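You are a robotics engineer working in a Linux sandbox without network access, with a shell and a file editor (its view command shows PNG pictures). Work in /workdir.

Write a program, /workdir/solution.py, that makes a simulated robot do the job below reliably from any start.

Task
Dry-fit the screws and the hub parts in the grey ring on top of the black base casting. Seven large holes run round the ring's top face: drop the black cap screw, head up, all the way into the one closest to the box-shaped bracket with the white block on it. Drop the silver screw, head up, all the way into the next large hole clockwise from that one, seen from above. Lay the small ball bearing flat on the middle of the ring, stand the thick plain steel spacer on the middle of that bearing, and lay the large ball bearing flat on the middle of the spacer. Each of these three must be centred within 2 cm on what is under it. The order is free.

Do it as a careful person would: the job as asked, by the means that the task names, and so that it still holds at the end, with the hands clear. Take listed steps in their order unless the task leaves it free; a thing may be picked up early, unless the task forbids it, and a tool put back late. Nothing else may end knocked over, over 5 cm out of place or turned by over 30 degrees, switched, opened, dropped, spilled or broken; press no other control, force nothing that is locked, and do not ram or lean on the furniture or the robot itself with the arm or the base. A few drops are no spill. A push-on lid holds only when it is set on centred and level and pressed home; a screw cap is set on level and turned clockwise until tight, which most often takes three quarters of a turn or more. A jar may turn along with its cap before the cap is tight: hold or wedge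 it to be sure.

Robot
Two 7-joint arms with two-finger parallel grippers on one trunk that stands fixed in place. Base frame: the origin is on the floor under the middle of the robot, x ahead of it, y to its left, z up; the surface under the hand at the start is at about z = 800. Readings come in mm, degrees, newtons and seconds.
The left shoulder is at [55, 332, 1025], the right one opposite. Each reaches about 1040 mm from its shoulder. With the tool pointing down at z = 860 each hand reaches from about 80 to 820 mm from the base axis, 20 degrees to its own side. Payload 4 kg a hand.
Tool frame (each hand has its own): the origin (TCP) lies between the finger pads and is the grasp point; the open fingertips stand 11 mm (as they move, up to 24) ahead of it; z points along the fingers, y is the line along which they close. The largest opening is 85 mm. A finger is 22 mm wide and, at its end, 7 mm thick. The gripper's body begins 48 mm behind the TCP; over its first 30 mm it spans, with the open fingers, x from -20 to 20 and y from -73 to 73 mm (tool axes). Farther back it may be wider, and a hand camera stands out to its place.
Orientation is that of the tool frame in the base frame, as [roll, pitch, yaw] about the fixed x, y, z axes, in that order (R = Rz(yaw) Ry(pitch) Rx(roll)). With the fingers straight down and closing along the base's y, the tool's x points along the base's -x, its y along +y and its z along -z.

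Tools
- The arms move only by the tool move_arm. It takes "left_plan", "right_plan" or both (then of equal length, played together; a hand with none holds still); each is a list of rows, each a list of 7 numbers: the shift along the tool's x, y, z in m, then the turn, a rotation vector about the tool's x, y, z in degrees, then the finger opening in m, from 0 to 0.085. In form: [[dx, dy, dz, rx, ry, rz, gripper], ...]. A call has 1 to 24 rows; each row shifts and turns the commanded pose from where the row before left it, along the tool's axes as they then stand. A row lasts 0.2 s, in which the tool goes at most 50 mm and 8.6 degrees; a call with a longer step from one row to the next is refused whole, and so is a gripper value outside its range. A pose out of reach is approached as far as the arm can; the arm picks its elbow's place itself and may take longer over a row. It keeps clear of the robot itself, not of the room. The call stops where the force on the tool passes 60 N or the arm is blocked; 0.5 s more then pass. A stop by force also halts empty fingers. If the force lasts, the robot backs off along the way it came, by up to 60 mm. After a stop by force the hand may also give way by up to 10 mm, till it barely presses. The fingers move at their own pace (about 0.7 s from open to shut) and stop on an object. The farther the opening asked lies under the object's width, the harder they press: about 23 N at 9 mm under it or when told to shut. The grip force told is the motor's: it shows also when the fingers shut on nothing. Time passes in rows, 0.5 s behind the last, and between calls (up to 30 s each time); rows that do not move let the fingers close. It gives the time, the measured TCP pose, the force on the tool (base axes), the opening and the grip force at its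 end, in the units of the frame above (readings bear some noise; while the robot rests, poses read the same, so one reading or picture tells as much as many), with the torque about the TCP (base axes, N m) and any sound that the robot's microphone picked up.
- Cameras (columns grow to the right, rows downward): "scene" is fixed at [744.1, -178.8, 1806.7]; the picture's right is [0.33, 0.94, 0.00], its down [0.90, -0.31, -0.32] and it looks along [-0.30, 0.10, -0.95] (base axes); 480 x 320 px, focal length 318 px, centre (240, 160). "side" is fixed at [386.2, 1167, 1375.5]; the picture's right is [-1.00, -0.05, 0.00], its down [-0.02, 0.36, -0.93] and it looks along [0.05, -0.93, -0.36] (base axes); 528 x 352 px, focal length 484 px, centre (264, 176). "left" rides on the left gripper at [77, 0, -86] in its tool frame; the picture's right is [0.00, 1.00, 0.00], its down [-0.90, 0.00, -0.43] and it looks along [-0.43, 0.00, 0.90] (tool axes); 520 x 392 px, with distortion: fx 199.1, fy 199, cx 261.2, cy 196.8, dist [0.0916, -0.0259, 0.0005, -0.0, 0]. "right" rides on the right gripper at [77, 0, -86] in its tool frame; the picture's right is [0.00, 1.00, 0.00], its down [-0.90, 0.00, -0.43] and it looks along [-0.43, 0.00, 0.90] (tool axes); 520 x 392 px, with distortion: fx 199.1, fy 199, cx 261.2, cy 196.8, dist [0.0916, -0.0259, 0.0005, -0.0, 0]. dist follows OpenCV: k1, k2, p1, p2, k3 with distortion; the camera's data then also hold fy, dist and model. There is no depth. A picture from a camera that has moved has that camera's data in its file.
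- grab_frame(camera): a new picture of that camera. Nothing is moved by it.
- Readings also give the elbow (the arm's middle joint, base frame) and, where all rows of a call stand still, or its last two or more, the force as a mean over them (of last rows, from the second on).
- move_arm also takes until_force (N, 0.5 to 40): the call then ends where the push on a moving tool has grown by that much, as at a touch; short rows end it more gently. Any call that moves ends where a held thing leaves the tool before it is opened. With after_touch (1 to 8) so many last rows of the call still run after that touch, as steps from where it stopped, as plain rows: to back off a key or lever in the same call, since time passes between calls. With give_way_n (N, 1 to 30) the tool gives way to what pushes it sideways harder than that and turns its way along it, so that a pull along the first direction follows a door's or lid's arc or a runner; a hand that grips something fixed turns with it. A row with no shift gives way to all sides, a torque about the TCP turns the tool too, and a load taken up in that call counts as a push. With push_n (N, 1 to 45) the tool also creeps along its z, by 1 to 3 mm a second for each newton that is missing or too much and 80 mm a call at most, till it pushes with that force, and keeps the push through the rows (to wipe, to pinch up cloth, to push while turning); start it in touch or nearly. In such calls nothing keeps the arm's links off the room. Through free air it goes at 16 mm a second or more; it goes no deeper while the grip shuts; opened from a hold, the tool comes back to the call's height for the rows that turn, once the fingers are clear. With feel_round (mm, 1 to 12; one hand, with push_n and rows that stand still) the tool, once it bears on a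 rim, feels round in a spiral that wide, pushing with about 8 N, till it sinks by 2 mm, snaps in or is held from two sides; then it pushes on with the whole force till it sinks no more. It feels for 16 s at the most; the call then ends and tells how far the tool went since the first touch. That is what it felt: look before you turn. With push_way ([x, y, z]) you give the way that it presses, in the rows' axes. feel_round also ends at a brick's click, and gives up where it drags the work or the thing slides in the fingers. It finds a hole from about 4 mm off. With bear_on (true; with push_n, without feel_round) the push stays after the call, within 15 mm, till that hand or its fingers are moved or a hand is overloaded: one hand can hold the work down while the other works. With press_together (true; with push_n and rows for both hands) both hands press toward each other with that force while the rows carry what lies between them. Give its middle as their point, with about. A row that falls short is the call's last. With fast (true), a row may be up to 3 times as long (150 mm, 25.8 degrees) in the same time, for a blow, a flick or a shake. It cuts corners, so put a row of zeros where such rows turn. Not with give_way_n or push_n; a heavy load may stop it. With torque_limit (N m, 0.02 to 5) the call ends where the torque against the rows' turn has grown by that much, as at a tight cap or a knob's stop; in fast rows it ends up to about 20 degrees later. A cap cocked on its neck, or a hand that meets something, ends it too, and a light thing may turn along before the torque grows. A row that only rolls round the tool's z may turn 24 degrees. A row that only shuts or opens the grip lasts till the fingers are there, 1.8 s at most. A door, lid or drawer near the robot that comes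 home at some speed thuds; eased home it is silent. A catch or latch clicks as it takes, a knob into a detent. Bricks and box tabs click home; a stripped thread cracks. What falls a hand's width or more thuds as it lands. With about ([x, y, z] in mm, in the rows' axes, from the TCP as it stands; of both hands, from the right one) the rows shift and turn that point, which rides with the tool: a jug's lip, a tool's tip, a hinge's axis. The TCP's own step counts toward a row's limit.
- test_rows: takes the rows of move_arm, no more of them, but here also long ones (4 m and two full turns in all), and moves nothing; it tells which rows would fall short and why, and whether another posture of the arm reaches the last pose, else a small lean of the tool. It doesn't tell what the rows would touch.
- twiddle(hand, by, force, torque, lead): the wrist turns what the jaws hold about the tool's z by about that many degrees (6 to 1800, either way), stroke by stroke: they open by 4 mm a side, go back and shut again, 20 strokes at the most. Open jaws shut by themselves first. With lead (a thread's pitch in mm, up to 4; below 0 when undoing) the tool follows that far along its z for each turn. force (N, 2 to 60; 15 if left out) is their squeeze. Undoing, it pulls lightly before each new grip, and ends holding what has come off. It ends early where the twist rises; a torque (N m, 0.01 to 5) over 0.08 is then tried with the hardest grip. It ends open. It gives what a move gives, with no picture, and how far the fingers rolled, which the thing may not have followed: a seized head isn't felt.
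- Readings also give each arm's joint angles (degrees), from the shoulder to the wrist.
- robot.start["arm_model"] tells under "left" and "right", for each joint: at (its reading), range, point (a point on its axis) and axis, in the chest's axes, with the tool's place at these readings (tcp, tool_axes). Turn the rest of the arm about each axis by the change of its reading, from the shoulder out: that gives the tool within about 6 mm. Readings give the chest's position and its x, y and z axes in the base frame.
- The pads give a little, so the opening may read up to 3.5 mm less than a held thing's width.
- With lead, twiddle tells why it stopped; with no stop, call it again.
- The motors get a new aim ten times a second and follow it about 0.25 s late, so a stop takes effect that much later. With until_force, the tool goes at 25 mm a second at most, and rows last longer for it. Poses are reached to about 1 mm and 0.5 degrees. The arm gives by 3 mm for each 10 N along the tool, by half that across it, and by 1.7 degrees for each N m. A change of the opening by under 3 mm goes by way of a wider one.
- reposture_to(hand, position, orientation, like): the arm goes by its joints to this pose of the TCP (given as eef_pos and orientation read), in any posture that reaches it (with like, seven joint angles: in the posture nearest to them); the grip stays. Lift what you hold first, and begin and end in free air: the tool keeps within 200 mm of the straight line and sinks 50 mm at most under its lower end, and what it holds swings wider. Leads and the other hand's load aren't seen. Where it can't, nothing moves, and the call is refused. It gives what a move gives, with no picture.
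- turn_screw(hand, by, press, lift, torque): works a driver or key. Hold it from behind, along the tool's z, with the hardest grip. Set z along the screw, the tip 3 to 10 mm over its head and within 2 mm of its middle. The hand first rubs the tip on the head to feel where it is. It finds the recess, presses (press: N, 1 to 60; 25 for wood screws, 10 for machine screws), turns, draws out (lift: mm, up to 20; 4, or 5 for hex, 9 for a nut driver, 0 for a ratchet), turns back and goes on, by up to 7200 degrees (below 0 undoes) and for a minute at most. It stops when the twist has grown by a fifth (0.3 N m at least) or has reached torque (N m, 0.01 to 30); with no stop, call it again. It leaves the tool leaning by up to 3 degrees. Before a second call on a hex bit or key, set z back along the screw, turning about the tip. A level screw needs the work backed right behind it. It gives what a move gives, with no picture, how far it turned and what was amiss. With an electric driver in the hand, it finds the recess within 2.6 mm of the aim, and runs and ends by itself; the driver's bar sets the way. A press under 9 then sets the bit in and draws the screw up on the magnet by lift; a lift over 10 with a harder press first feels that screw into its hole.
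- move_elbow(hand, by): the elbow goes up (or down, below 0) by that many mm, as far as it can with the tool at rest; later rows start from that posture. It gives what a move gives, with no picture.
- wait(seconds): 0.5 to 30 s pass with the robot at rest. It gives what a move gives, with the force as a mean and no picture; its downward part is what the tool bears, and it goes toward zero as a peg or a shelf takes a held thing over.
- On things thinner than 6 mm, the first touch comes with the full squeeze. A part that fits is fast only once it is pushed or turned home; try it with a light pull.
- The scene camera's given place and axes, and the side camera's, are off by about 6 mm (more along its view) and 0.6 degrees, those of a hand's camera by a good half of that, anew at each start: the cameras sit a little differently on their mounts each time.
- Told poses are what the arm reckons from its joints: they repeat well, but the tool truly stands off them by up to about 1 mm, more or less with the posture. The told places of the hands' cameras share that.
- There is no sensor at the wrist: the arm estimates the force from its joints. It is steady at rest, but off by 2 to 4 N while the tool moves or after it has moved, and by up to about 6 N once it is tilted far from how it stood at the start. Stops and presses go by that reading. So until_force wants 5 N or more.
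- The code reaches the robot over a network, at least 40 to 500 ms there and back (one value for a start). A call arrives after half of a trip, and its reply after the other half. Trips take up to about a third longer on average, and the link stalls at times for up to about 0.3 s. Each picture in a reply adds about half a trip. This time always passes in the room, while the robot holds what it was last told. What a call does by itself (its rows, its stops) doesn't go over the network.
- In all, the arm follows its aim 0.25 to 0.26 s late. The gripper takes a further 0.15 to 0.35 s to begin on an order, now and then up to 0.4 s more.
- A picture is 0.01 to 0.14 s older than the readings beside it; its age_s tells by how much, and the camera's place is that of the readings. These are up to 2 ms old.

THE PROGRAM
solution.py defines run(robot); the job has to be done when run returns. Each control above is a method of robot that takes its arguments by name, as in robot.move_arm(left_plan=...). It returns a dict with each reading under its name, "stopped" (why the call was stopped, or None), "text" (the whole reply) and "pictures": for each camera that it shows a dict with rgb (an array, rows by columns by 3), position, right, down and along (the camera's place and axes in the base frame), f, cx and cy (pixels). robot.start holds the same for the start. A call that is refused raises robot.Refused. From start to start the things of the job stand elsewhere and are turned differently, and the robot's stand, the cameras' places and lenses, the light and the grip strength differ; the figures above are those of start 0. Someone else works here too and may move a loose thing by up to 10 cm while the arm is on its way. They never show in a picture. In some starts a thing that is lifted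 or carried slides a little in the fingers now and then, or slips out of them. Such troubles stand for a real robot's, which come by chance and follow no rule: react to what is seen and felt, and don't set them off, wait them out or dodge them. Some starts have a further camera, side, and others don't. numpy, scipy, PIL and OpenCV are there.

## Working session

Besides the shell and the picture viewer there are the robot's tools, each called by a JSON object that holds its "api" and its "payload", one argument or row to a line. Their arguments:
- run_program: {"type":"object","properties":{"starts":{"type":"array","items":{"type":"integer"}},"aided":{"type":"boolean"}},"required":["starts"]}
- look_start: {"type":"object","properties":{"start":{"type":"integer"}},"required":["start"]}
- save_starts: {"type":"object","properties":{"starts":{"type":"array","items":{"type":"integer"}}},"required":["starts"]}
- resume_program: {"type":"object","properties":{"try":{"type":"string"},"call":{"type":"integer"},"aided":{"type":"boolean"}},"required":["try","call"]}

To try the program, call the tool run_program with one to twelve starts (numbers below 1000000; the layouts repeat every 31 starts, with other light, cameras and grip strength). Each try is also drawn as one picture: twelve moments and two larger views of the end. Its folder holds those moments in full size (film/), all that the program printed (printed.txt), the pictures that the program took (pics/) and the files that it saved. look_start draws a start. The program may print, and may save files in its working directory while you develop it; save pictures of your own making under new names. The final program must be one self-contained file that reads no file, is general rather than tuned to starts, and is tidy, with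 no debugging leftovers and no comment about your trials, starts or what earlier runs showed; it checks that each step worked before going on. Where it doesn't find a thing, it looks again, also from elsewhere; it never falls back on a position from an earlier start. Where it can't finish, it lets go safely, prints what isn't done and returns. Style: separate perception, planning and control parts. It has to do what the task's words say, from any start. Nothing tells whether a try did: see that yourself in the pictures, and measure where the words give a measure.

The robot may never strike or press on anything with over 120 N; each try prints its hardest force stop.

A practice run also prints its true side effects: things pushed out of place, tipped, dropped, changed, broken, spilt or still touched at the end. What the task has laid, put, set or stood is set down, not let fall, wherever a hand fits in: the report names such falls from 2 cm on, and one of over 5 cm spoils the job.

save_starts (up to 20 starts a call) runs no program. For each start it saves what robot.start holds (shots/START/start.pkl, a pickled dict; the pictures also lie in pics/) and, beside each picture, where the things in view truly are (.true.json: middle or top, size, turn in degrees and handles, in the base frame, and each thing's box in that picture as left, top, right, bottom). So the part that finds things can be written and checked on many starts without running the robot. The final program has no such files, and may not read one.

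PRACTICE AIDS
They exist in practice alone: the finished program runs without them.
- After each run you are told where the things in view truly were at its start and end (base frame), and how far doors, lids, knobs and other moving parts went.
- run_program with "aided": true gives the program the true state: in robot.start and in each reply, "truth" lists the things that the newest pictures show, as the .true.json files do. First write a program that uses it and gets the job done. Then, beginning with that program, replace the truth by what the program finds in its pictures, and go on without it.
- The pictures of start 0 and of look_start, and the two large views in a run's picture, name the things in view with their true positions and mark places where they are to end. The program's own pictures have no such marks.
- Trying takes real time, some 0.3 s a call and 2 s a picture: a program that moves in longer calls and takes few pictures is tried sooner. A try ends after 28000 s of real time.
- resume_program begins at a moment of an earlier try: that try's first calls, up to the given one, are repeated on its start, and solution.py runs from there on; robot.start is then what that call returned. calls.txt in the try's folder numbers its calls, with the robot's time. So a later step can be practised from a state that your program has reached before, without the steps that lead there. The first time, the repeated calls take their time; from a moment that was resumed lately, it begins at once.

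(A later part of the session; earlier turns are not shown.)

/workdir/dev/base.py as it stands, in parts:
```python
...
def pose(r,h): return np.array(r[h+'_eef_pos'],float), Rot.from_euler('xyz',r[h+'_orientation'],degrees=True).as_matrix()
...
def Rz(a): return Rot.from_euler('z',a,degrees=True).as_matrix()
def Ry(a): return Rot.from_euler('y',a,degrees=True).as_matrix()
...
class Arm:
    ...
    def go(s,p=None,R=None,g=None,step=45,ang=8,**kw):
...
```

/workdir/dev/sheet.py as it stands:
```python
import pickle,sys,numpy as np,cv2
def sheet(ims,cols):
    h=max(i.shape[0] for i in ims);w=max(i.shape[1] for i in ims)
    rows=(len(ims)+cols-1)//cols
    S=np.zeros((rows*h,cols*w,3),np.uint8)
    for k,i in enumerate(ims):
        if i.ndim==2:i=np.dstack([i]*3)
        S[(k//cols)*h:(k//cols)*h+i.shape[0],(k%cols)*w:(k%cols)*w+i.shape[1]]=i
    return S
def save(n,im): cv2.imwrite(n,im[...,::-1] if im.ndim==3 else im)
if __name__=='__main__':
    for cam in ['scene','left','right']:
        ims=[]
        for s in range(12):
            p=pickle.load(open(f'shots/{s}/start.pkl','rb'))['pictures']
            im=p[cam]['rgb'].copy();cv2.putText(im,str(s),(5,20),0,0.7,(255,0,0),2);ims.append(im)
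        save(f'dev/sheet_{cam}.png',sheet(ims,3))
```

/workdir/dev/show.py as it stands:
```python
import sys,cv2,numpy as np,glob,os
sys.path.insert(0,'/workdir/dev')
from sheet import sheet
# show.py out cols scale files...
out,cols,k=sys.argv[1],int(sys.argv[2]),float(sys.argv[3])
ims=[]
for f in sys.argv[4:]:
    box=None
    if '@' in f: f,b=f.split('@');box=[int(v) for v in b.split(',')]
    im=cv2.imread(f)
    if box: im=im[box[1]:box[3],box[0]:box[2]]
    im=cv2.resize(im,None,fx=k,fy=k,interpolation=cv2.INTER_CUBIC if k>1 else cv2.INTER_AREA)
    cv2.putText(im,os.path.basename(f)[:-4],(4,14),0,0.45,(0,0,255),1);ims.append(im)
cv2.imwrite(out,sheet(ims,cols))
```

View /workdir/dev/z.png

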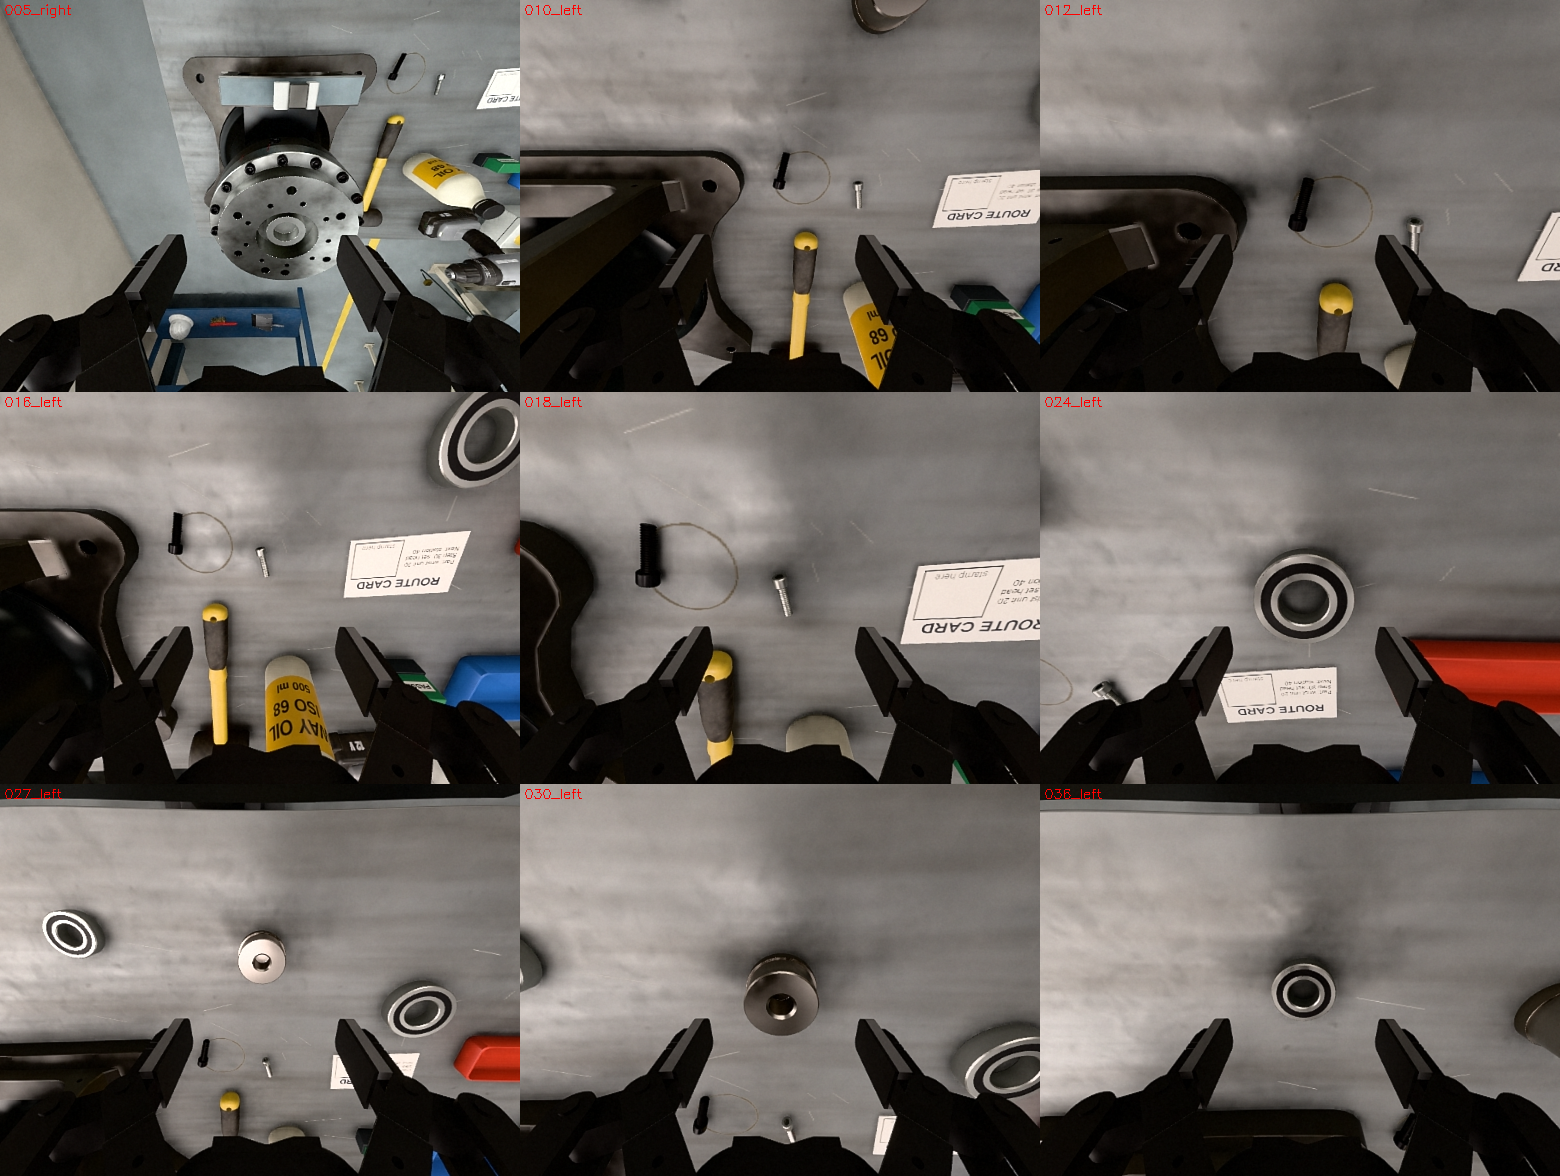

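View /workdir/dev/z2.png

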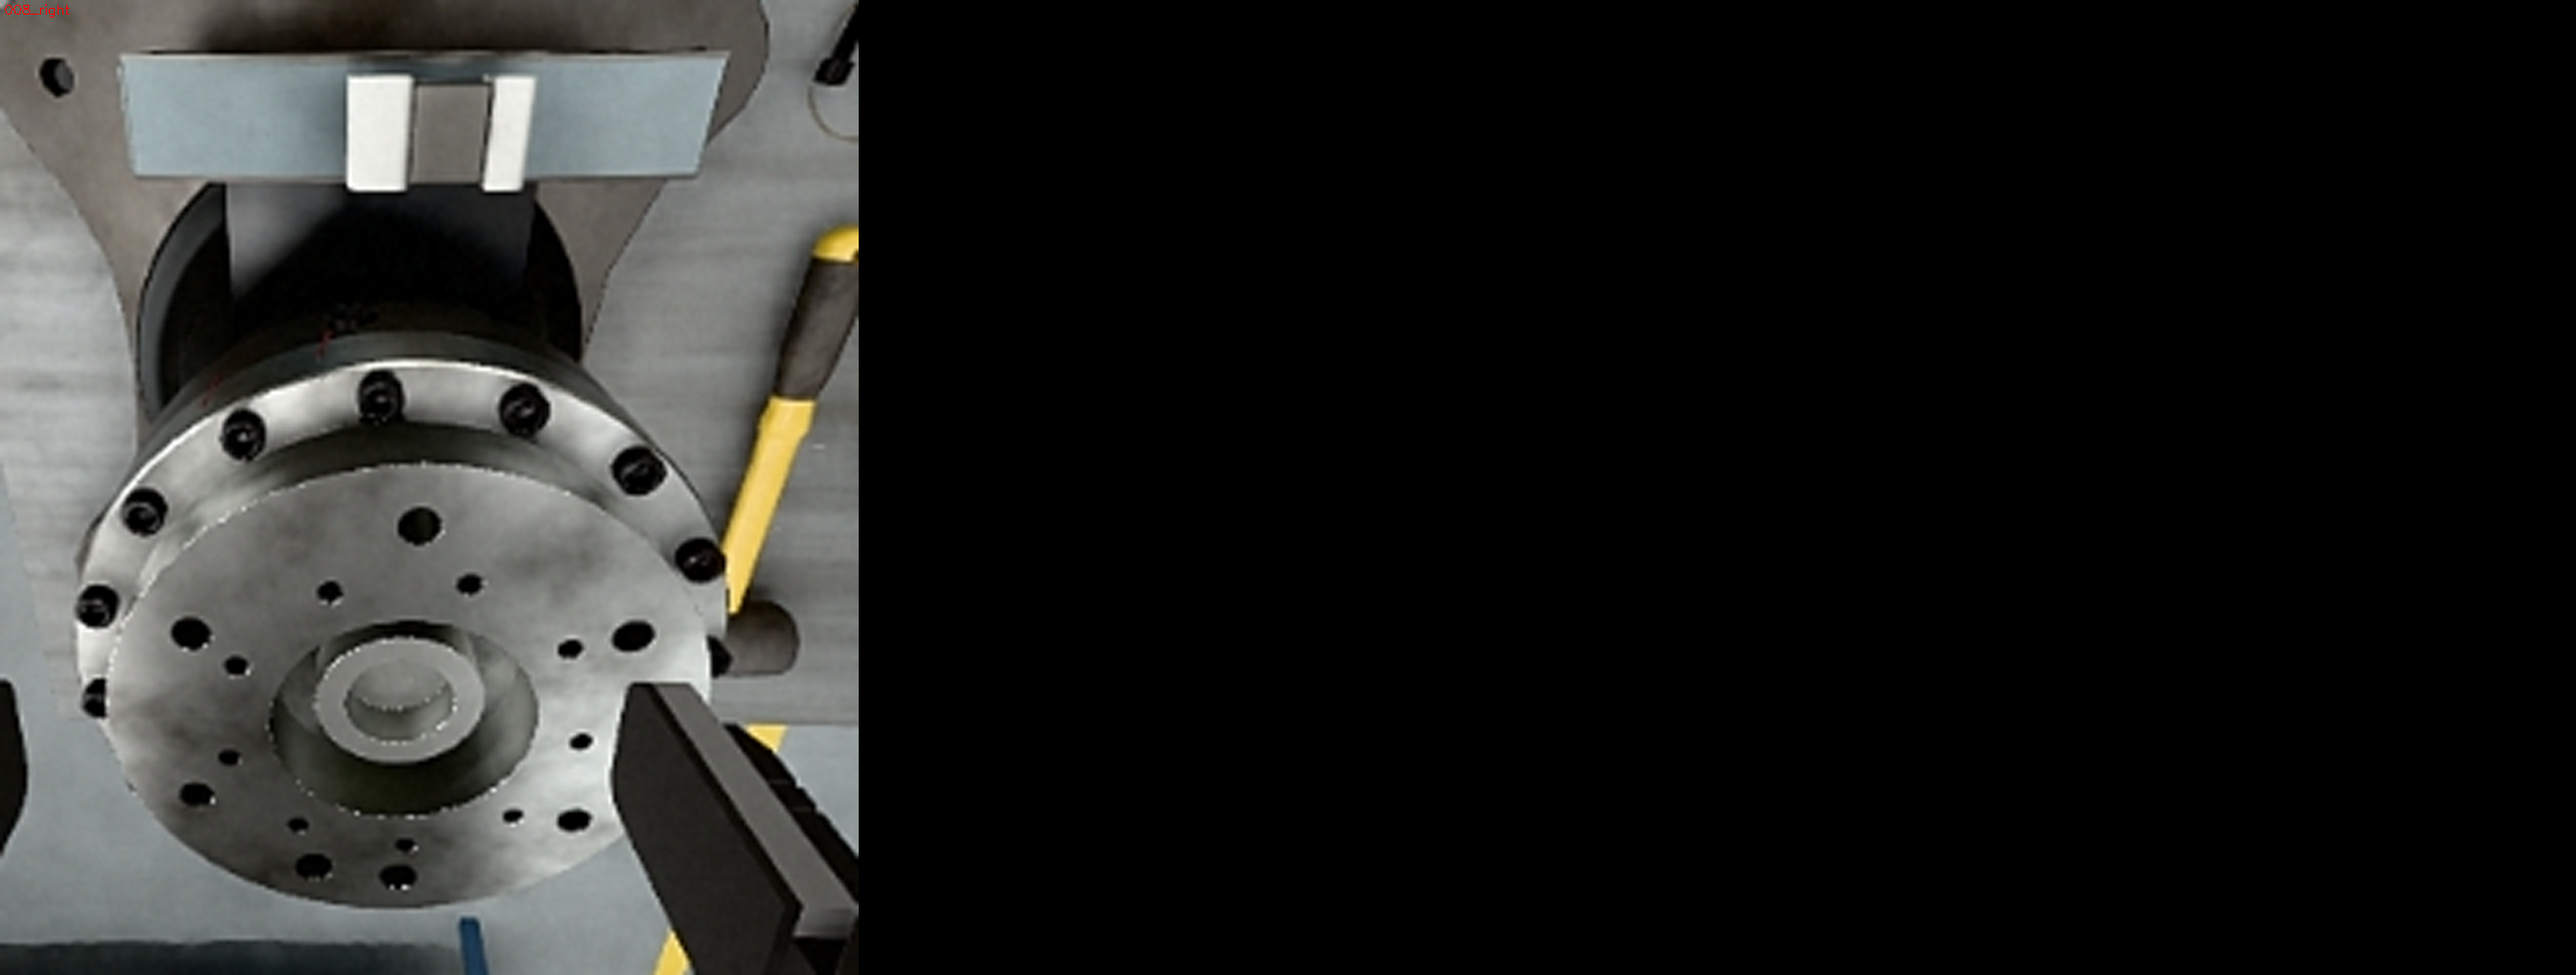

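```bash
cd /workdir; cat > dev/kin.py <<'E'
import numpy as np
from scipy.spatial.transform import Rotation as Rot
def rotm(a,t):
    K=np.array([[0,-a[2],a[1]],[a[2],0,-a[0]],[-a[1],a[0],0]]);return np.eye(3)+np.sin(t)*K+(1-np.cos(t))*K@K
class Kin:
    def __init__(s,start,h):
        m=start['arm_model'][h];o=np.array(start['chest position']);A=np.array(start['chest axes']).T
        s.at=np.array(m['at']);s.lo,s.hi=np.array(m['range']).T
        s.pt=np.array(m['point'])@A.T+o;s.ax=np.array(m['axis'])@A.T;s.ax/=np.linalg.norm(s.ax,axis=1)[:,None]
        s.tcp=A@m['tcp']+o;s.R=A@np.array(m['tool_axes']).T
    def fk(s,q):
        R=np.eye(3);t=np.zeros(3);P=[];X=[]
        for p,a,d in zip(s.pt,s.ax,np.radians(np.array(q)-s.at)):
            P.append(R@p+t);X.append(R@a);M=rotm(a,d);t=t+R@(p-M@p);R=R@M
        return R@s.tcp+t,R@s.R,np.array(P),np.array(X)
    def ik(s,p,R,q,pref=None,n=60):
        q=np.array(q,float)
        for i in range(n):
            p0,R0,P,X=s.fk(q);e=np.r_[(p-p0)/300,Rot.from_matrix(R@R0.T).as_rotvec()]
            J=np.r_[np.cross(X,p0-P).T/300,X.T];Ji=J.T@np.linalg.inv(J@J.T+1e-3*np.eye(6))
            d=Ji@e
            if pref is not None and i<n-10:
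                z=np.zeros(7);z[2]=-0.3*np.radians(q[2]-pref);d+=z-Ji@J@z
            d*=min(1,0.4/np.abs(d).max());q=np.clip(q+np.degrees(d),s.lo,s.hi)
        return q,np.linalg.norm(e)*300
E
python3 - <<'E'
import sys,pickle;sys.path.insert(0,'dev')
from kin import *;from base import *
np.set_printoptions(precision=1,suppress=True,linewidth=150)
for s in range(31):
    st=pickle.load(open(f'shots/{s}/start.pkl','rb'));print(s,st['left_joint angles'],st['right_joint angles'],st['pictures']['left']['f'],st['pictures']['left']['cx'],st['pictures']['right']['dist'][:2]*100)
st=pickle.load(open(f'shots/0/start.pkl','rb'))
for h in ['left','right']:
    K=Kin(st,h);p,R,P,X=K.fk([0]*7);print(h,p,R,P,X,sep='\n')
    p,R,P,X=K.fk([0,20,0,80,0,60,90]);print(p,R)
E
```

```text
0 [-62.5, 36.8, -111.6, 89.9, 34.8, 102.8, 134.9] [104.5, -28.0, 69.9, 92.9, 26.4, 96.7, 146.3] 199.1 261.2 [ 9.2 -2.6]
1 [103.6, -26.9, 70.5, 92.7, 25.4, 96.1, 147.5] [80.9, -7.4, 74.2, 92.9, 7.1, 89.2, 173.3] 199.1 261.2 [ 9.2 -2.6]
2 [-108.9, -20.4, -77.7, 89.9, -20.0, 94.3, -149.6] [-108.2, -18.8, -79.3, 89.9, -18.6, 93.5, -151.7] 199.1 261.2 [ 9.2 -2.6]
3 [-108.5, -19.7, -78.3, 89.8, -19.4, 94.0, -150.5] [80.7, -7.4, 74.2, 92.9, 7.1, 89.1, 173.2] 199.1 261.2 [ 9.2 -2.6]
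4 [-106.7, -15.3, -82.6, 89.8, -15.2, 92.1, -156.2] [-107.8, -17.9, -80.0, 89.9, -17.7, 93.2, -152.7] 199.1 261.2 [ 9.2 -2.6]
5 [-109.7, -21.9, -76.4, 89.9, -21.4, 95.1, -147.7] [-108.3, -18.7, -79.4, 89.9, -18.5, 93.6, -151.7] 199.1 261.2 [ 9.2 -2.6]
6 [106.0, -29.6, 68.8, 92.8, 27.8, 97.7, 144.2] [-107.8, -18.0, -80.2, 89.8, -17.7, 93.2, -152.8] 199.1 261.2 [ 9.2 -2.6]
7 [-69.3, 27.0, -103.2, 89.8, 26.4, 96.1, 147.6] [80.7, -7.4, 74.2, 92.9, 7.1, 89.1, 173.2] 199.1 261.2 [ 9.2 -2.6]
8 [-108.3, -19.1, -78.9, 89.8, -18.8, 93.7, -151.3] [104.6, -28.0, 69.9, 92.8, 26.4, 96.7, 146.2] 199.1 261.2 [ 9.2 -2.6]
9 [113.2, -38.0, 63.1, 92.7, 34.4, 103.9, 133.4] [104.6, -28.0, 70.3, 92.8, 26.1, 96.6, 146.4] 199.1 261.2 [ 9.2 -2.6]
10 [-108.0, -18.6, -79.4, 89.8, -18.3, 93.4, -151.9] [-107.8, -17.9, -80.1, 89.9, -17.6, 93.1, -152.6] 199.1 261.2 [ 9.2 -2.6]
11 [-109.5, -21.7, -76.6, 89.9, -21.2, 95.0, -148.0] [-107.8, -17.9, -80.0, 89.9, -17.7, 93.2, -152.7] 199.1 261.2 [ 9.2 -2.6]
12 [103.6, -26.9, 70.5, 92.9, 25.5, 96.1, 147.6] [80.7, -7.4, 74.2, 92.9, 7.1, 89.1, 173.3] 199.1 261.2 [ 9.2 -2.6]
13 [110.3, -34.6, 65.6, 92.7, 31.8, 101.3, 137.8] [-107.8, -18.1, -79.8, 89.9, -17.9, 93.2, -152.5] 199.1 261.2 [ 9.2 -2.6]
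14 [106.0, -29.6, 68.9, 92.9, 27.8, 97.7, 144.1] [-107.8, -17.9, -80.0, 89.9, -17.7, 93.2, -152.7] 199.1 261.2 [ 9.2 -2.6]
15 [109.1, -33.3, 66.5, 92.8, 30.8, 100.3, 139.4] [104.3, -27.5, 70.0, 92.9, 26.2, 96.4, 146.7] 199.1 261.2 [ 9.2 -2.6]
16 [-64.3, 34.5, -109.5, 89.8, 32.8, 101.0, 138.0] [-109.2, -21.1, -77.0, 89.8, -20.7, 94.8, -148.8] 199.1 261.2 [ 9.2 -2.6]
17 [-69.2, 27.0, -103.2, 89.8, 26.4, 96.1, 147.5] [80.7, -7.4, 74.2, 93.0, 7.1, 89.1, 173.3] 199.1 261.2 [ 9.2 -2.6]
18 [-109.1, -20.8, -77.3, 89.8, -20.4, 94.6, -149.1] [-109.2, -21.1, -77.1, 89.9, -20.6, 94.7, -148.8] 199.1 261.2 [ 9.2 -2.6]
19 [103.6, -27.0, 70.5, 92.9, 25.5, 96.1, 147.6] [80.7, -7.4, 74.2, 92.9, 7.1, 89.1, 173.2] 199.1 261.2 [ 9.2 -2.6]
20 [-62.6, 36.8, -111.6, 89.9, 34.8, 102.8, 134.9] [104.5, -27.9, 69.9, 92.9, 26.4, 96.7, 146.1] 199.1 261.2 [ 9.2 -2.6]
21 [-109.4, -21.3, -77.0, 89.9, -20.9, 94.8, -148.5] [104.2, -27.8, 70.1, 92.8, 26.1, 96.4, 146.7] 199.1 261.2 [ 9.2 -2.6]
22 [113.3, -38.0, 63.2, 92.8, 34.5, 103.9, 133.4] [104.2, -27.7, 70.1, 92.8, 26.1, 96.5, 146.6] 199.1 261.2 [ 9.2 -2.6]
23 [109.1, -33.3, 66.5, 92.8, 30.8, 100.2, 139.4] [104.3, -27.7, 70.1, 92.9, 26.1, 96.4, 146.7] 199.1 261.2 [ 9.2 -2.6]
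24 [-69.3, 26.9, -103.2, 89.8, 26.3, 96.1, 147.6] [80.7, -7.4, 74.2, 92.9, 7.1, 89.1, 173.2] 199.1 261.2 [ 9.2 -2.6]
25 [-108.5, -19.7, -78.4, 89.9, -19.4, 94.0, -150.6] [80.7, -7.4, 74.2, 92.9, 7.1, 89.1, 173.3] 199.1 261.2 [ 9.2 -2.6]
26 [-69.3, 27.0, -103.2, 89.8, 26.4, 96.1, 147.6] [80.7, -7.4, 74.3, 92.9, 7.2, 89.2, 173.2] 199.1 261.2 [ 9.2 -2.6]
27 [-108.5, -19.7, -78.4, 89.8, -19.4, 94.0, -150.5] [80.7, -7.4, 74.2, 92.9, 7.2, 89.1, 173.2] 199.1 261.2 [ 9.2 -2.6]
28 [-106.5, -15.5, -82.5, 89.9, -15.2, 92.0, -156.1] [-107.8, -17.9, -80.0, 89.9, -17.7, 93.2, -152.8] 199.1 261.2 [ 9.2 -2.6]
29 [108.0, -32.0, 67.4, 92.9, 29.7, 99.3, 141.2] [-108.3, -18.7, -79.4, 89.9, -18.4, 93.5, -151.6] 199.1 261.2 [ 9.2 -2.6]
30 [-106.7, -15.4, -82.6, 89.9, -15.1, 92.0, -156.3] [-107.8, -17.9, -80.0, 89.9, -17.7, 93.2, -152.8] 199.1 261.2 [ 9.2 -2.6]
left
[  59.7  328.8 2069.5]
[[-1. -0. -0.]
 [ 0. -1.  0.]
 [-0.  0.  1.]]
[[  59.9  330.1  896.4]
 [  59.9  335.5 1024.8]
 [  59.9  341.8 1235.2]
 [  59.8  335.5 1445.6]
 [  59.8  329.1 1654. ]
 [  59.7  328.9 1760. ]
 [  59.7  328.7 1927.5]]
[[ 0.  0. -1.]
 [ 0.  1.  0.]
 [-0. -0.  1.]
 [ 0.  1. -0.]
 [-0.  0.  1.]
 [ 0.  1. -0.]
 [-0.  0.  1.]]
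[ 619.3  328.7 1074.9] [[-0.  -0.9  0.3]
 [-1.   0.  -0. ]
 [-0.  -0.3 -0.9]]
right
[  59.9 -328.7 2069.5]
[[-1. -0. -0.]
 [ 0. -1. -0.]
 [-0. -0.  1.]]
[[  59.9 -329.9  896.4]
 [  59.9 -335.3 1024.8]
 [  59.9 -341.7 1235.1]
 [  59.9 -335.3 1445.6]
 [  59.9 -328.9 1654.1]
 [  59.9 -328.8 1760. ]
 [  59.9 -328.6 1927.5]]
[[ 0.  0.  1.]
 [ 0.  1.  0.]
 [ 0.  0. -1.]
 [ 0.  1.  0.]
 [ 0.  0. -1.]
 [ 0.  1.  0.]
 [ 0.  0. -1.]]
[ 619.3 -328.6 1074.8] [[ 0.   0.9  0.3]
 [ 1.   0.  -0. ]
 [-0.   0.3 -0.9]]
```

```bash
cd /workdir; cat dev/base.py dev/kin.py > dev/lib.py; cat >> dev/lib.py <<'E'
np.set_printoptions(precision=1,suppress=True,linewidth=150)
def ori(az,tilt,roll=0):
    return Rz(az)@Ry(-tilt)@np.diag([1.,-1,-1])@Rz(roll)
def repost(A,K,p,R,pref=0):
    p=np.array(p,float);sg=1 if A.h=='right' else -1
    w=p-R[:,2]*310;az=np.degrees(np.arctan2(w[1]+330*sg,w[0]-60))
    q,e=K.ik(p,R,[az*sg,10,0,80,0,60,0],pref)
    print('ik',q,e)
    try:
        r=A.r.reposture_to(hand=A.h,position=p.tolist(),orientation=Rot.from_matrix(R).as_euler('xyz',degrees=True).tolist(),like=q.tolist())
    except A.r.Refused as e:
        print('REFUSED',e);return
    A.p,A.R=pose(r,A.h);A.last=r
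    print(A.h,'repost',A.p,r[A.h+'_joint angles'],r['stopped'],r['time'])
    return r
E
cat dev/lib.py > solution.py; cat >> solution.py <<'E'
def run(robot):
    T={t['name']:t for t in robot.start['truth']}
    L=Arm(robot,'left');R=Arm(robot,'right');KL=Kin(robot.start,'left');KR=Kin(robot.start,'right')
    c=np.array(T['gear ring face']['top'])
    log=[]
    def grab(h):
        r=robot.grab_frame(camera=h);A=L if h=='left' else R
        log.append((h,r['pictures'][h],{k:v for k,v in R.last.items()},{k:v for k,v in L.last.items()},r['truth']));pickle.dump(log,open('log.pkl','wb'))
        return {t['name']:t for t in r['truth']}
    r=repost(R,KR,[400,-330,1260],ori(15,45));print(r['text'])
    repost(L,KL,[450,330,1200],ori(-20,45))
    for az,t,ro,off in [(15,40,0,[0,0,60]),(50,50,0,[-10,-20,50]),(-20,50,0,[-20,10,50]),(10,85,0,[-70,0,60]),(10,40,0,[-20,0,35])]:
        R.go(c+off,ori(az,t,ro));grab('right')
    R.go([450,-150,1230],ori(20,40))
    for n,hn,az,off in [('zinc screw','front left ring hole',191,15),('cap screw','front ring hole',0,17.5)]:
        p=np.array(T[n]['centre']);hole=np.array(T[hn]['top']);hole[2]=1134
        head=p+off*np.array([np.cos(np.radians(az)),np.sin(np.radians(az)),0])
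        R.go([430,head[1],1050],ori(40,10))
        if az>90: R.go(R=ori(120,0))
        R.go([head[0],head[1],880],ori(az,0),g=85);grab('right')
        R.go([head[0],head[1],845],ori(az,0),g=40);grab('right')
        R.go([head[0],head[1],826],step=10);grab('right')
        R.go(g=0);print(grab('right').get(n))
        R.go([head[0],head[1],900],step=25);print(grab('right').get(n))
        R.go([430,head[1],1050],ori(100 if az>90 else 20,0))
        R.go([450,-50,1200],ori(20,45));print(grab('right').get(n))
        L.go([hole[0],c[1]+250,1150],ori(-90,65,10))
        L.go([hole[0],c[1]+145,1110],ori(-90,65,10));grab('left')
        R.go(hole+[-100,0,80],ori(0,85))
        R.go(hole+[-18,0,50],ori(0,85));print(grab('right').get(n));grab('left');robot.grab_frame(camera='side')
        R.go(hole+[-18,0,20],step=2,until_force=6);print(grab('right').get(n));grab('left')
        R.go(g=35);print(grab('right').get(n))
        R.go(hole+[-60,0,80]);print(grab('right').get(n));grab('left')
        L.go([hole[0],c[1]+250,1150])
        L.go([450,330,1200],ori(-20,45))
        R.go([450,-150,1230],ori(20,40))
E
```

```text
(no output)
```

{"api": "run_program", "payload": {
  "starts": [3],
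  "aided": true
}}

```text
start 3: the program ran to its end; ended at 120 s after 80 calls; force stops 0; side effects: none; picture: runs/004_start3/film.png
truly, at the start (base frame, mm): cap screw middle [498.0, 51.0, 806.0], turned -90.0 degrees; front ring hole top [600.0, -200.0, 1108.0], turned -90.0 degrees; zinc screw middle [532.0, 150.0, 805.0], turned -90.0 degrees; front left ring hole top [635.0, -139.0, 1108.0], turned -90.0 degrees; small ball bearing middle [315.0, -70.0, 807.0], turned 43.0 degrees; gear ring face top [670.0, -200.0, 1134.0], turned -90.0 degrees; large steel spacer middle [338.0, 140.0, 817.0], turned 113.0 degrees; large ball bearing middle [415.0, 347.0, 809.0], turned -148.0 degrees; route card middle [540.0, 320.0, 801.0], turned -86.0 degrees; base casting middle [667.0, -200.0, 967.0], turned -90.0 degrees; oil bottle cap middle [720.0, 190.0, 1003.0], turned -90.0 degrees; pin tray middle [493.0, 550.0, 812.0], turned -90.0 degrees; pre-inked stamp middle [700.0, 350.0, 834.0], turned -90.0 degrees; oil bottle middle [720.0, 190.0, 904.0], turned -90.0 degrees
truly, at the end (base frame, mm): cap screw middle [600.0, -200.0, 1131.0], turned -17.0 degrees; front ring hole top [600.0, -200.0, 1108.0], turned -90.0 degrees; zinc screw middle [634.0, -138.0, 1127.0], turned 24.0 degrees; front left ring hole top [635.0, -139.0, 1108.0], turned -90.0 degrees; small ball bearing middle [315.0, -70.0, 807.0], turned 43.0 degrees; gear ring face top [670.0, -200.0, 1134.0], turned -90.0 degrees; large steel spacer middle [338.0, 140.0, 817.0], turned 113.0 degrees; large ball bearing middle [415.0, 347.0, 809.0], turned -148.0 degrees; oil bottle cap middle [720.0, 190.0, 1003.0], turned -90.0 degrees; base casting middle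 [667.0, -200.0, 967.0], turned -90.0 degrees; route card middle [540.0, 320.0, 801.0], turned -86.0 degrees; oil bottle middle [720.0, 190.0, 904.0], turned -90.0 degrees; pre-inked stamp middle [700.0, 350.0, 834.0], turned -90.0 degrees
1161.0], 'size': [16.0, 15.0, 45.0], 'yaw': -19.0, 'tilt': 1, 'foot_top_z': [1138.0, 1183.0]}
right go [ 582. -200. 1154.] -> [ 581.3 -199.9 1178. ] err 24.0 0.7 stopped in row 6 (right hand): the force on the tool changed by as much as was asked; the commanded pose now lies on the row's line, as far along as the tool got [-4.3, -1.5, 1.8] 15.6 [-29.3, 22.2, -75.7, 131.9, 132.9, 70.5, -135.2] [] 109.6
time: 109.6
left_eef_pos: [600.4, -53.9, 1110.0]
left_orientation: [-159.9, -62.9, -112.2]
left_ft_force: [1.1, 1.7, -0.1]
left_moment: [-0.43, 0.04, 0.12]
left_width: 85.1
left_grip_force: 0.1
left_joint angles: [8.1, 37.9, -4.9, 73.7, -66.6, 69.5, 114.8]
left_elbow: [316.0, 299.0, 1357.0]
right_eef_pos: [581.3, -199.9, 1178.0]
right_orientation: [-173.1, -85.4, -7.0]
right_ft_force: [-4.3, -1.5, 1.8]
right_moment: [-0.29, 0.16, 0.17]
right_width: 15.6
right_grip_force: 23.3
right_joint angles: [-29.3, 22.2, -75.7, 131.9, 132.9, 70.5, -135.2]
right_elbow: [189.0, -414.0, 1417.0]
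right joints allow a turn about the tool's z of: [80.0, -320.0]
chest position: [-0.1, 0.0, 1024.8]
chest axes: [[1.0, 0.0, 0.0], [0.0, 1.0, 0.0], [0.0, 0.0, 1.0]]
stopped in row 6 (right hand): the force on the tool changed by as much as was asked; the commanded pose now lies on the row's line, as far along as the tool got
{'name': 'cap screw', 'centre': [600.0, -200.0, 1156.0], 'size': [16.0, 15.0, 45.0], 'yaw': -19.0, 'tilt': 1, 'foot_top_z': [1134.0, 1179.0]}
right go [ 581.3 -199.9 1178. ] -> [ 581.6 -199.6 1178.1] err 0.4 0.5 None [-3.7, -1.2, 0.9] 35.3 [-29.8, 21.8, -76.0, 131.5, 132.4, 69.5, -134.6] [] 111.2
{'name': 'cap screw', 'centre': [600.0, -200.0, 1131.0], 'size': [16.0, 15.0, 45.0], 'yaw': -17.0, 'tilt': 0, 'foot_top_z': [1108.0, 1153.0]}
right go [ 540. -200. 1214.] -> [ 540.9 -200.1 1213.5] err 1.0 0.6 None [-2.4, -0.3, 0.3] 35.3 [-53.1, 13.5, -99.5, 132.0, 124.4, 61.8, -131.6] [] 112.6
{'name': 'cap screw', 'centre': [600.0, -200.0, 1131.0], 'size': [16.0, 15.0, 45.0], 'yaw': -17.0, 'tilt': 0, 'foot_top_z': [1108.0, 1153.0]}
left go [ 600.   50. 1150.] -> [ 599.6   49.3 1150. ] err 0.8 0.4 None [-0.1, 0.9, -0.3] 85.1 [-2.3, 34.6, -4.2, 72.1, -63.6, 81.3, 114.3] [] 115.1
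left go [ 450.  330. 1200.] -> [ 448.6  329.4 1202. ] err 2.5 0.4 None [1.1, 1.6, 1.6] 85.1 [-18.7, -16.3, 2.1, 107.6, -32.6, 56.3, 51.2] [] 117.7
right go [ 450. -150. 1230.] -> [ 450.3 -149.2 1231. ] err 1.3 0.4 None [-1.8, -2.5, -0.7] 35.3 [-52.5, 31.0, -126.9, 93.9, 55.9, 79.1, -50.8] [] 120.0
```

```bash
cd /workdir; grep -E "go |repost|^ik|REFUSED|^\{|^None|reach" runs/004_start3/printed.txt | cut -c1-220; ls runs/004_start3/pics/*.png | xargs -n1 basename | tr '\n' ' '
```

```text
ik [-23.7 -23.3   0.2 100.9 -28.7  67.3  41.7] 3.1959125517386546e-13
right repost [ 400.4 -329.9 1260.5] [-23.2, -23.3, 0.7, 100.9, -28.7, 67.2, 41.7] None 7.4
ik [-22.4 -15.9   0.1 107.9 -34.7  56.9  53.6] 4.63290920596293e-13
left repost [ 449.9  330.3 1200.2] [-21.2, -15.8, 0.9, 107.7, -34.2, 56.9, 53.1] None 18.5
right go [ 670. -200. 1194.] -> [ 669.6 -201.9 1193.5] err 2.0 0.5 None [-1.4, -2.2, -0.8] 85.1 [-7.4, 17.2, -25.9, 73.8, 9.9, 50.9, -3.5] [] 21.4
right go [ 660. -220. 1184.] -> [ 659.7 -220.6 1182. ] err 2.1 0.4 None [-2.1, -1.6, 0.2] 85.1 [-45.2, 31.8, -64.0, 76.0, -5.8, 50.1, 47.5] [] 24.0
right go [ 650. -190. 1184.] -> [ 649.3 -190.8 1182.2] err 2.1 0.2 None [-1.6, -1.2, -0.3] 85.1 [33.0, 16.2, 2.8, 82.5, 45.7, 54.6, -69.1] [] 27.5
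right go [ 600. -200. 1194.] -> [ 600.  -201.2 1191.9] err 2.4 0.3 None [-2.3, -2.6, 0.9] 85.1 [25.8, 3.7, 8.5, 132.0, 168.5, 41.1, -172.6] [] 30.7
right go [ 650. -200. 1169.] -> [ 649.3 -200.5 1167.5] err 1.7 0.2 None [-2.0, -0.2, 0.8] 85.1 [-32.7, 44.1, -99.4, 81.4, 74.4, 75.6, -48.5] [] 37.2
right go [ 450. -150. 1230.] -> [ 450.  -149.8 1228.2] err 1.8 0.3 None [-2.1, -2.4, -1.0] 85.1 [-47.7, 34.2, -128.2, 94.7, 60.6, 83.5, -54.7] [] 39.2
right go [ 430.   147.1 1050. ] -> [ 430.4  146.2 1048.9] err 1.5 0.3 None [-1.4, -0.3, -0.2] 85.1 [26.5, 52.2, -78.0, 57.1, 58.7, 94.1, -42.4] [] 42.3
right go [ 430.   147.1 1050. ] -> [ 430.9  146.5 1048.4] err 1.9 0.2 None [-0.9, 0.3, -1.0] 85.1 [34.2, 58.4, -81.0, 39.0, 62.7, 109.1, 44.7] [] 45.9
right go [517.3 147.1 880. ] -> [516.8 146.2 877.6] err 2.6 0.5 None [-1.8, 0.1, -1.2] 85.1 [28.4, 74.5, -83.2, 42.8, 74.2, 97.2, 119.7] [] 48.3
right go [517.3 147.1 845. ] -> [517.7 145.2 843. ] err 2.8 0.5 None [-1.8, 0.1, -1.5] 40.3 [27.2, 76.5, -81.5, 46.4, 74.6, 93.5, 117.6] [] 50.0
right go [517.3 147.1 826. ] -> [517.6 145.3 823.5] err 3.1 0.6 None [-1.8, -1.1, -0.7] 40.3 [26.8, 77.8, -80.6, 47.7, 74.9, 91.7, 117.0] [] 51.1
right go [517.6 145.3 823.5] -> [517.3 145.4 824.4] err 1.0 0.1 None [-1.9, -0.4, 0.4] 12.5 [26.8, 77.8, -80.6, 47.7, 74.9, 91.7, 117.0] [] 52.7
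{'name': 'zinc screw', 'centre': [534.0, 148.0, 805.0], 'size': [12.0, 12.0, 38.0], 'yaw': -90.0, 'tilt': 86, 'foot_top_z': [796.0, 814.0]}
right go [517.3 147.1 900. ] -> [517.  147.1 899.9] err 0.3 0.1 None [-1.5, -0.8, -1.5] 12.5 [29.5, 72.4, -81.9, 40.4, 72.6, 98.6, 120.8] [] 54.4
{'name': 'zinc screw', 'centre': [533.0, 150.0, 881.0], 'size': [12.0, 12.0, 38.0], 'yaw': -90.0, 'tilt': 86, 'foot_top_z': [872.0, 890.0]}
right go [ 430.   147.1 1050. ] -> [ 430.6  146.6 1050.7] err 1.1 0.3 None [-1.3, 0.0, -2.8] 12.5 [34.1, 57.6, -79.3, 39.2, 60.8, 108.3, 25.2] [] 57.6
right go [ 450.  -50. 1200.] -> [ 452.3  -52.3 1200. ] err 3.3 0.4 None [-3.8, -1.0, 0.1] 12.5 [-39.9, 20.0, -110.6, 98.3, 57.1, 63.4, -61.6] [] 60.7
{'name': 'zinc screw', 'centre': [454.0, -51.0, 1175.0], 'size': [12.0, 12.0, 38.0], 'yaw': 46.0, 'tilt': 41, 'foot_top_z': [1156.0, 1195.0]}
left go [ 635.   50. 1150.] -> [ 635.6   50.2 1149.9] err 0.6 0.3 None [0.7, 1.9, -0.8] 85.1 [-3.0, 39.9, -6.0, 62.6, -61.7, 82.6, 110.3] [] 64.2
left go [ 635.  -55. 1110.] -> [ 635.3  -54.  1109.7] err 1.1 0.3 None [0.9, 1.2, -0.5] 85.1 [6.2, 42.9, -8.2, 64.6, -62.8, 70.4, 110.4] [] 66.2
right go [ 535. -139. 1214.] -> [ 534.6 -138.2 1212.6] err 1.7 0.4 None [-2.3, -1.3, 1.8] 12.5 [-73.9, -7.2, -113.3, 127.3, 121.1, 46.4, -144.0] [] 68.6
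right go [ 617. -139. 1184.] -> [ 616.6 -139.1 1182.7] err 1.4 0.4 None [-3.6, -1.3, 1.5] 12.5 [-99.6, -21.5, -120.6, 121.5, 144.2, 35.7, -171.6] [] 69.9
{'name': 'zinc screw', 'centre': [634.0, -139.0, 1165.0], 'size': [12.0, 12.0, 38.0], 'yaw': 20.0, 'tilt': 2, 'foot_top_z': [1146.0, 1184.0]}
right go [ 617. -139. 1154.] -> [ 616.5 -138.8 1153.1] err 1.0 0.4 None [-3.4, -1.5, 0.9] 12.5 [-111.0, -21.7, -134.9, 124.4, 144.2, 43.5, -171.7] [] 74.1
{'name': 'zinc screw', 'centre': [634.0, -139.0, 1135.0], 'size': [12.0, 12.0, 38.0], 'yaw': 20.0, 'tilt': 1, 'foot_top_z': [1116.0, 1155.0]}
right go [ 617. -139. 1154.] -> [ 616.5 -138.8 1152.7] err 1.4 0.4 None [-3.4, -1.3, 0.8] 35.0 [-111.0, -21.7, -135.0, 124.4, 144.2, 43.5, -171.7] [] 75.8
{'name': 'zinc screw', 'centre': [634.0, -138.0, 1127.0], 'size': [12.0, 12.0, 38.0], 'yaw': 24.0, 'tilt': 0, 'foot_top_z': [1108.0, 1147.0]}
right go [ 575. -139. 1214.] -> [ 574.6 -138.6 1213. ] err 1.1 0.3 None [-3.6, -1.5, 0.5] 35.0 [-91.7, -10.4, -123.4, 123.3, 128.1, 40.5, -149.5] [] 77.0
{'name': 'zinc screw', 'centre': [634.0, -138.0, 1127.0], 'size': [12.0, 12.0, 38.0], 'yaw': 24.0, 'tilt': 0, 'foot_top_z': [1108.0, 1147.0]}
left go [ 635.   50. 1150.] -> [ 635.4   49.1 1149.2] err 1.3 0.3 None [0.7, 3.3, -1.8] 85.1 [-3.1, 39.9, -6.4, 62.6, -61.5, 82.3, 110.2] [] 79.5
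left go [ 450.  330. 1200.] -> [ 449.6  329.8 1199.4] err 0.7 0.2 None [-0.5, -0.1, 0.7] 85.1 [-20.0, -16.1, 1.6, 108.2, -34.0, 56.1, 53.0] [] 82.1
right go [ 450. -150. 1230.] -> [ 449.  -149.4 1229. ] err 1.5 0.2 None [-2.4, -1.6, -0.3] 35.0 [-59.4, 27.6, -126.9, 94.8, 50.9, 73.6, -47.3] [] 84.8
right go [ 430.   51. 1050.] -> [ 430.1   53.  1049.8] err 2.0 0.2 None [-2.4, -1.7, -1.3] 35.0 [10.1, 41.6, -74.6, 75.0, 46.2, 83.3, -39.2] [] 86.8
right go [515.5  51.  880. ] -> [515.5  53.8 880.7] err 2.9 0.3 None [-0.8, 0.0, 0.2] 85.1 [16.7, 58.8, -57.5, 64.9, 47.2, 78.6, -68.2] [] 88.7
right go [515.5  51.  845. ] -> [515.8  53.1 845.5] err 2.2 0.5 None [-2.3, -0.2, -0.1] 40.3 [16.5, 60.7, -55.8, 67.8, 48.3, 74.0, -69.3] [] 90.4
right go [515.5  51.  826. ] -> [516.   53.2 826.2] err 2.3 0.5 None [-1.9, -0.1, 0.8] 40.3 [16.3, 62.4, -55.8, 68.8, 50.0, 72.4, -70.4] [] 91.7
right go [515.5  51.  826. ] -> [515.8  53.3 826.4] err 2.4 0.5 None [-1.9, -0.1, 0.5] 15.6 [16.3, 62.4, -55.8, 68.8, 49.9, 72.4, -70.4] [] 93.3
{'name': 'cap screw', 'centre': [496.0, 54.0, 806.0], 'size': [16.0, 15.0, 45.0], 'yaw': -78.0, 'tilt': 86, 'foot_top_z': [795.0, 818.0]}
right go [515.5  51.  900. ] -> [515.3  53.3 900.8] err 2.4 0.5 None [-1.9, 0.7, -1.7] 15.6 [16.6, 57.5, -58.3, 63.8, 46.4, 80.5, -67.5] [] 94.9
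{'name': 'cap screw', 'centre': [495.0, 54.0, 880.0], 'size': [16.0, 15.0, 45.0], 'yaw': -78.0, 'tilt': 85, 'foot_top_z': [869.0, 892.0]}
right go [ 430.   51. 1050.] -> [ 430.2   52.  1051.2] err 1.6 0.3 None [-0.1, -0.6, -1.2] 15.6 [17.7, 45.1, -67.8, 61.8, 41.1, 95.4, -52.9] [] 96.6
right go [ 450.  -50. 1200.] -> [ 449.7  -49.2 1199.3] err 1.1 0.3 None [-3.2, -1.7, -1.3] 15.6 [-42.7, 17.1, -110.2, 98.5, 54.0, 60.4, -60.3] [] 98.6
{'name': 'cap screw', 'centre': [450.0, -49.0, 1171.0], 'size': [16.0, 15.0, 45.0], 'yaw': -4.0, 'tilt': 40, 'foot_top_z': [1147.0, 1194.0]}
left go [ 600.   50. 1150.] -> [ 601.    51.  1149.9] err 1.4 0.3 None [0.9, 2.1, -1.0] 85.1 [-2.2, 34.7, -3.6, 71.8, -63.8, 81.7, 114.3] [] 102.2
left go [ 600.  -55. 1110.] -> [ 600.5  -54.2 1109.5] err 1.1 0.4 None [0.2, 2.0, -0.5] 85.1 [8.2, 38.1, -4.9, 73.5, -66.6, 69.6, 114.7] [] 103.5
right go [ 500. -200. 1214.] -> [ 499.6 -199.7 1212.8] err 1.3 0.5 None [-4.3, 0.2, 0.8] 15.6 [-58.5, 16.7, -114.8, 136.3, 118.3, 70.6, -128.7] [] 105.6
right go [ 582. -200. 1184.] -> [ 581.4 -199.  1182.4] err 2.0 0.5 None [-4.7, -1.1, -0.1] 15.6 [-31.1, 21.0, -76.9, 131.1, 132.0, 68.1, -134.4] [] 107.2
{'name': 'cap screw', 'centre': [600.0, -199.0, 1161.0], 'size': [16.0, 15.0, 45.0], 'yaw': -19.0, 'tilt': 1, 'foot_top_z': [1138.0, 1183.0]}
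right go [ 582. -200. 1154.] -> [ 581.3 -199.9 1178. ] err 24.0 0.7 stopped in row 6 (right hand): the force on the tool changed by as much as was asked; the commanded pose now lies on the row's line, as far along as the
{'name': 'cap screw', 'centre': [600.0, -200.0, 1156.0], 'size': [16.0, 15.0, 45.0], 'yaw': -19.0, 'tilt': 1, 'foot_top_z': [1134.0, 1179.0]}
right go [ 581.3 -199.9 1178. ] -> [ 581.6 -199.6 1178.1] err 0.4 0.5 None [-3.7, -1.2, 0.9] 35.3 [-29.8, 21.8, -76.0, 131.5, 132.4, 69.5, -134.6] [] 111.2
{'name': 'cap screw', 'centre': [600.0, -200.0, 1131.0], 'size': [16.0, 15.0, 45.0], 'yaw': -17.0, 'tilt': 0, 'foot_top_z': [1108.0, 1153.0]}
right go [ 540. -200. 1214.] -> [ 540.9 -200.1 1213.5] err 1.0 0.6 None [-2.4, -0.3, 0.3] 35.3 [-53.1, 13.5, -99.5, 132.0, 124.4, 61.8, -131.6] [] 112.6
{'name': 'cap screw', 'centre': [600.0, -200.0, 1131.0], 'size': [16.0, 15.0, 45.0], 'yaw': -17.0, 'tilt': 0, 'foot_top_z': [1108.0, 1153.0]}
left go [ 600.   50. 1150.] -> [ 599.6   49.3 1150. ] err 0.8 0.4 None [-0.1, 0.9, -0.3] 85.1 [-2.3, 34.6, -4.2, 72.1, -63.6, 81.3, 114.3] [] 115.1
left go [ 450.  330. 1200.] -> [ 448.6  329.4 1202. ] err 2.5 0.4 None [1.1, 1.6, 1.6] 85.1 [-18.7, -16.3, 2.1, 107.6, -32.6, 56.3, 51.2] [] 117.7
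right go [ 450. -150. 1230.] -> [ 450.3 -149.2 1231. ] err 1.3 0.4 None [-1.8, -2.5, -0.7] 35.3 [-52.5, 31.0, -126.9, 93.9, 55.9, 79.1, -50.8] [] 120.0
000_left.png 000_right.png 000_scene.png 000_side.png 006_right.png 009_right.png 011_right.png 014_right.png 017_right.png 024_right.png 026_right.png 028_right.png 030_right.png 033_right.png 037_right.png 041_left.png 044_right.png 045_left.png 046_side.png 049_right.png 050_left.png 052_right.png 054_right.png 055_left.png 063_right.png 066_right.png 068_right.png 070_right.png 072_right.png 076_right.png 080_left.png 083_right.png 084_left.png 085_side.png 088_right.png 089_left.png 091_right.png 093_right.png 094_left.png 
```

View /workdir/runs/004_start3/film.png

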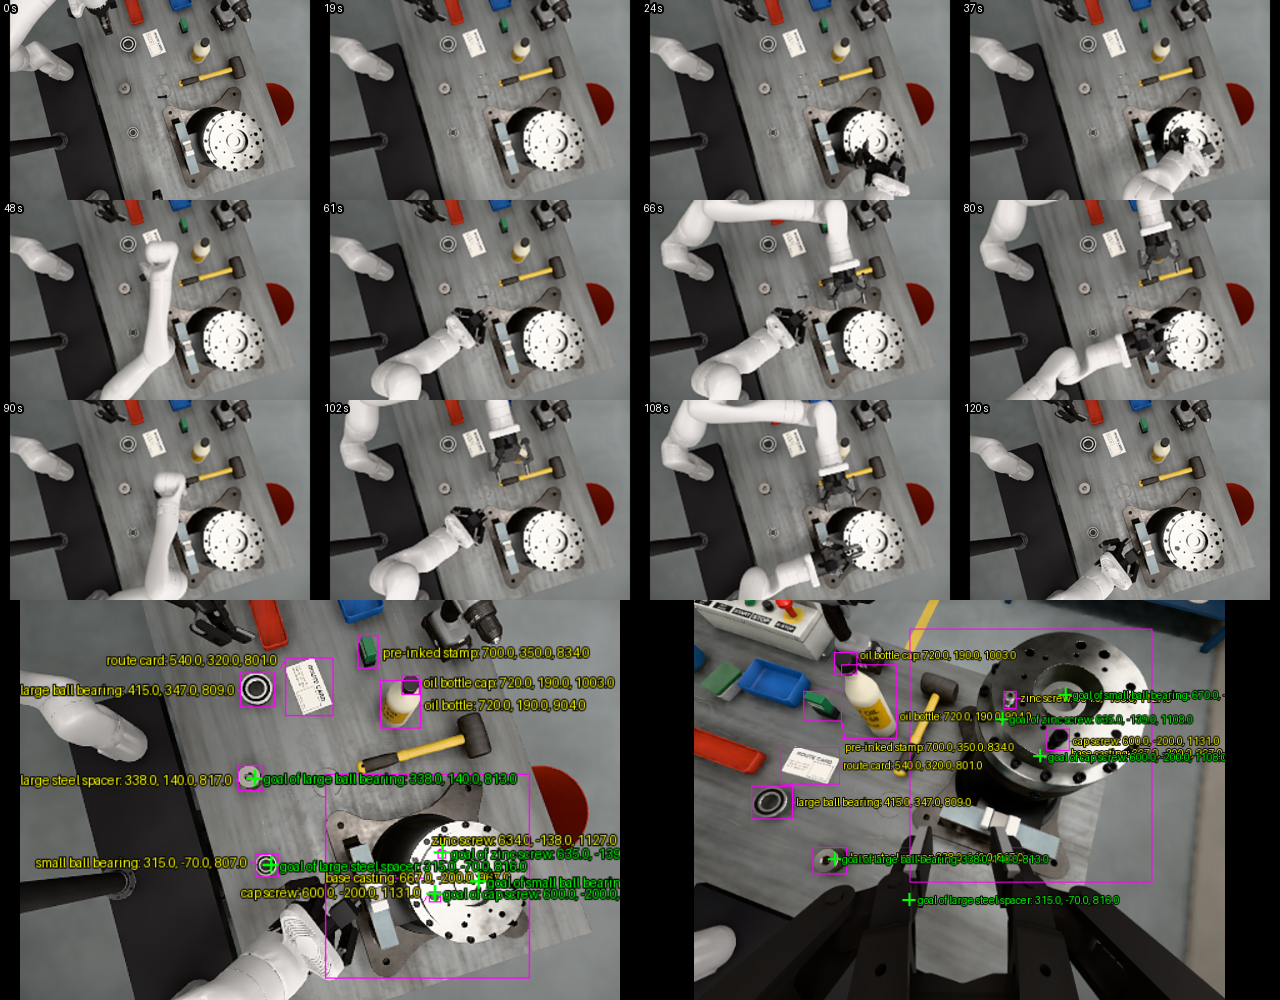

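```bash
cd /workdir/runs/004_start3/pics; python3 ../../../dev/show.py ../../../dev/z.png 3 1 006_right.png 014_right.png 017_right.png 024_right.png 026_right.png 033_right.png 044_right.png 045_left.png 046_side.png 083_right.png 084_left.png 094_left.png;  python3 ../../../dev/show.py ../../../dev/z2.png 2 4 044_right.png@170,140,370,300 045_left.png@170,20,370,180 083_right.png@170,140,370,300 084_left.png@170,20,370,180
```

```text
(no output)
```

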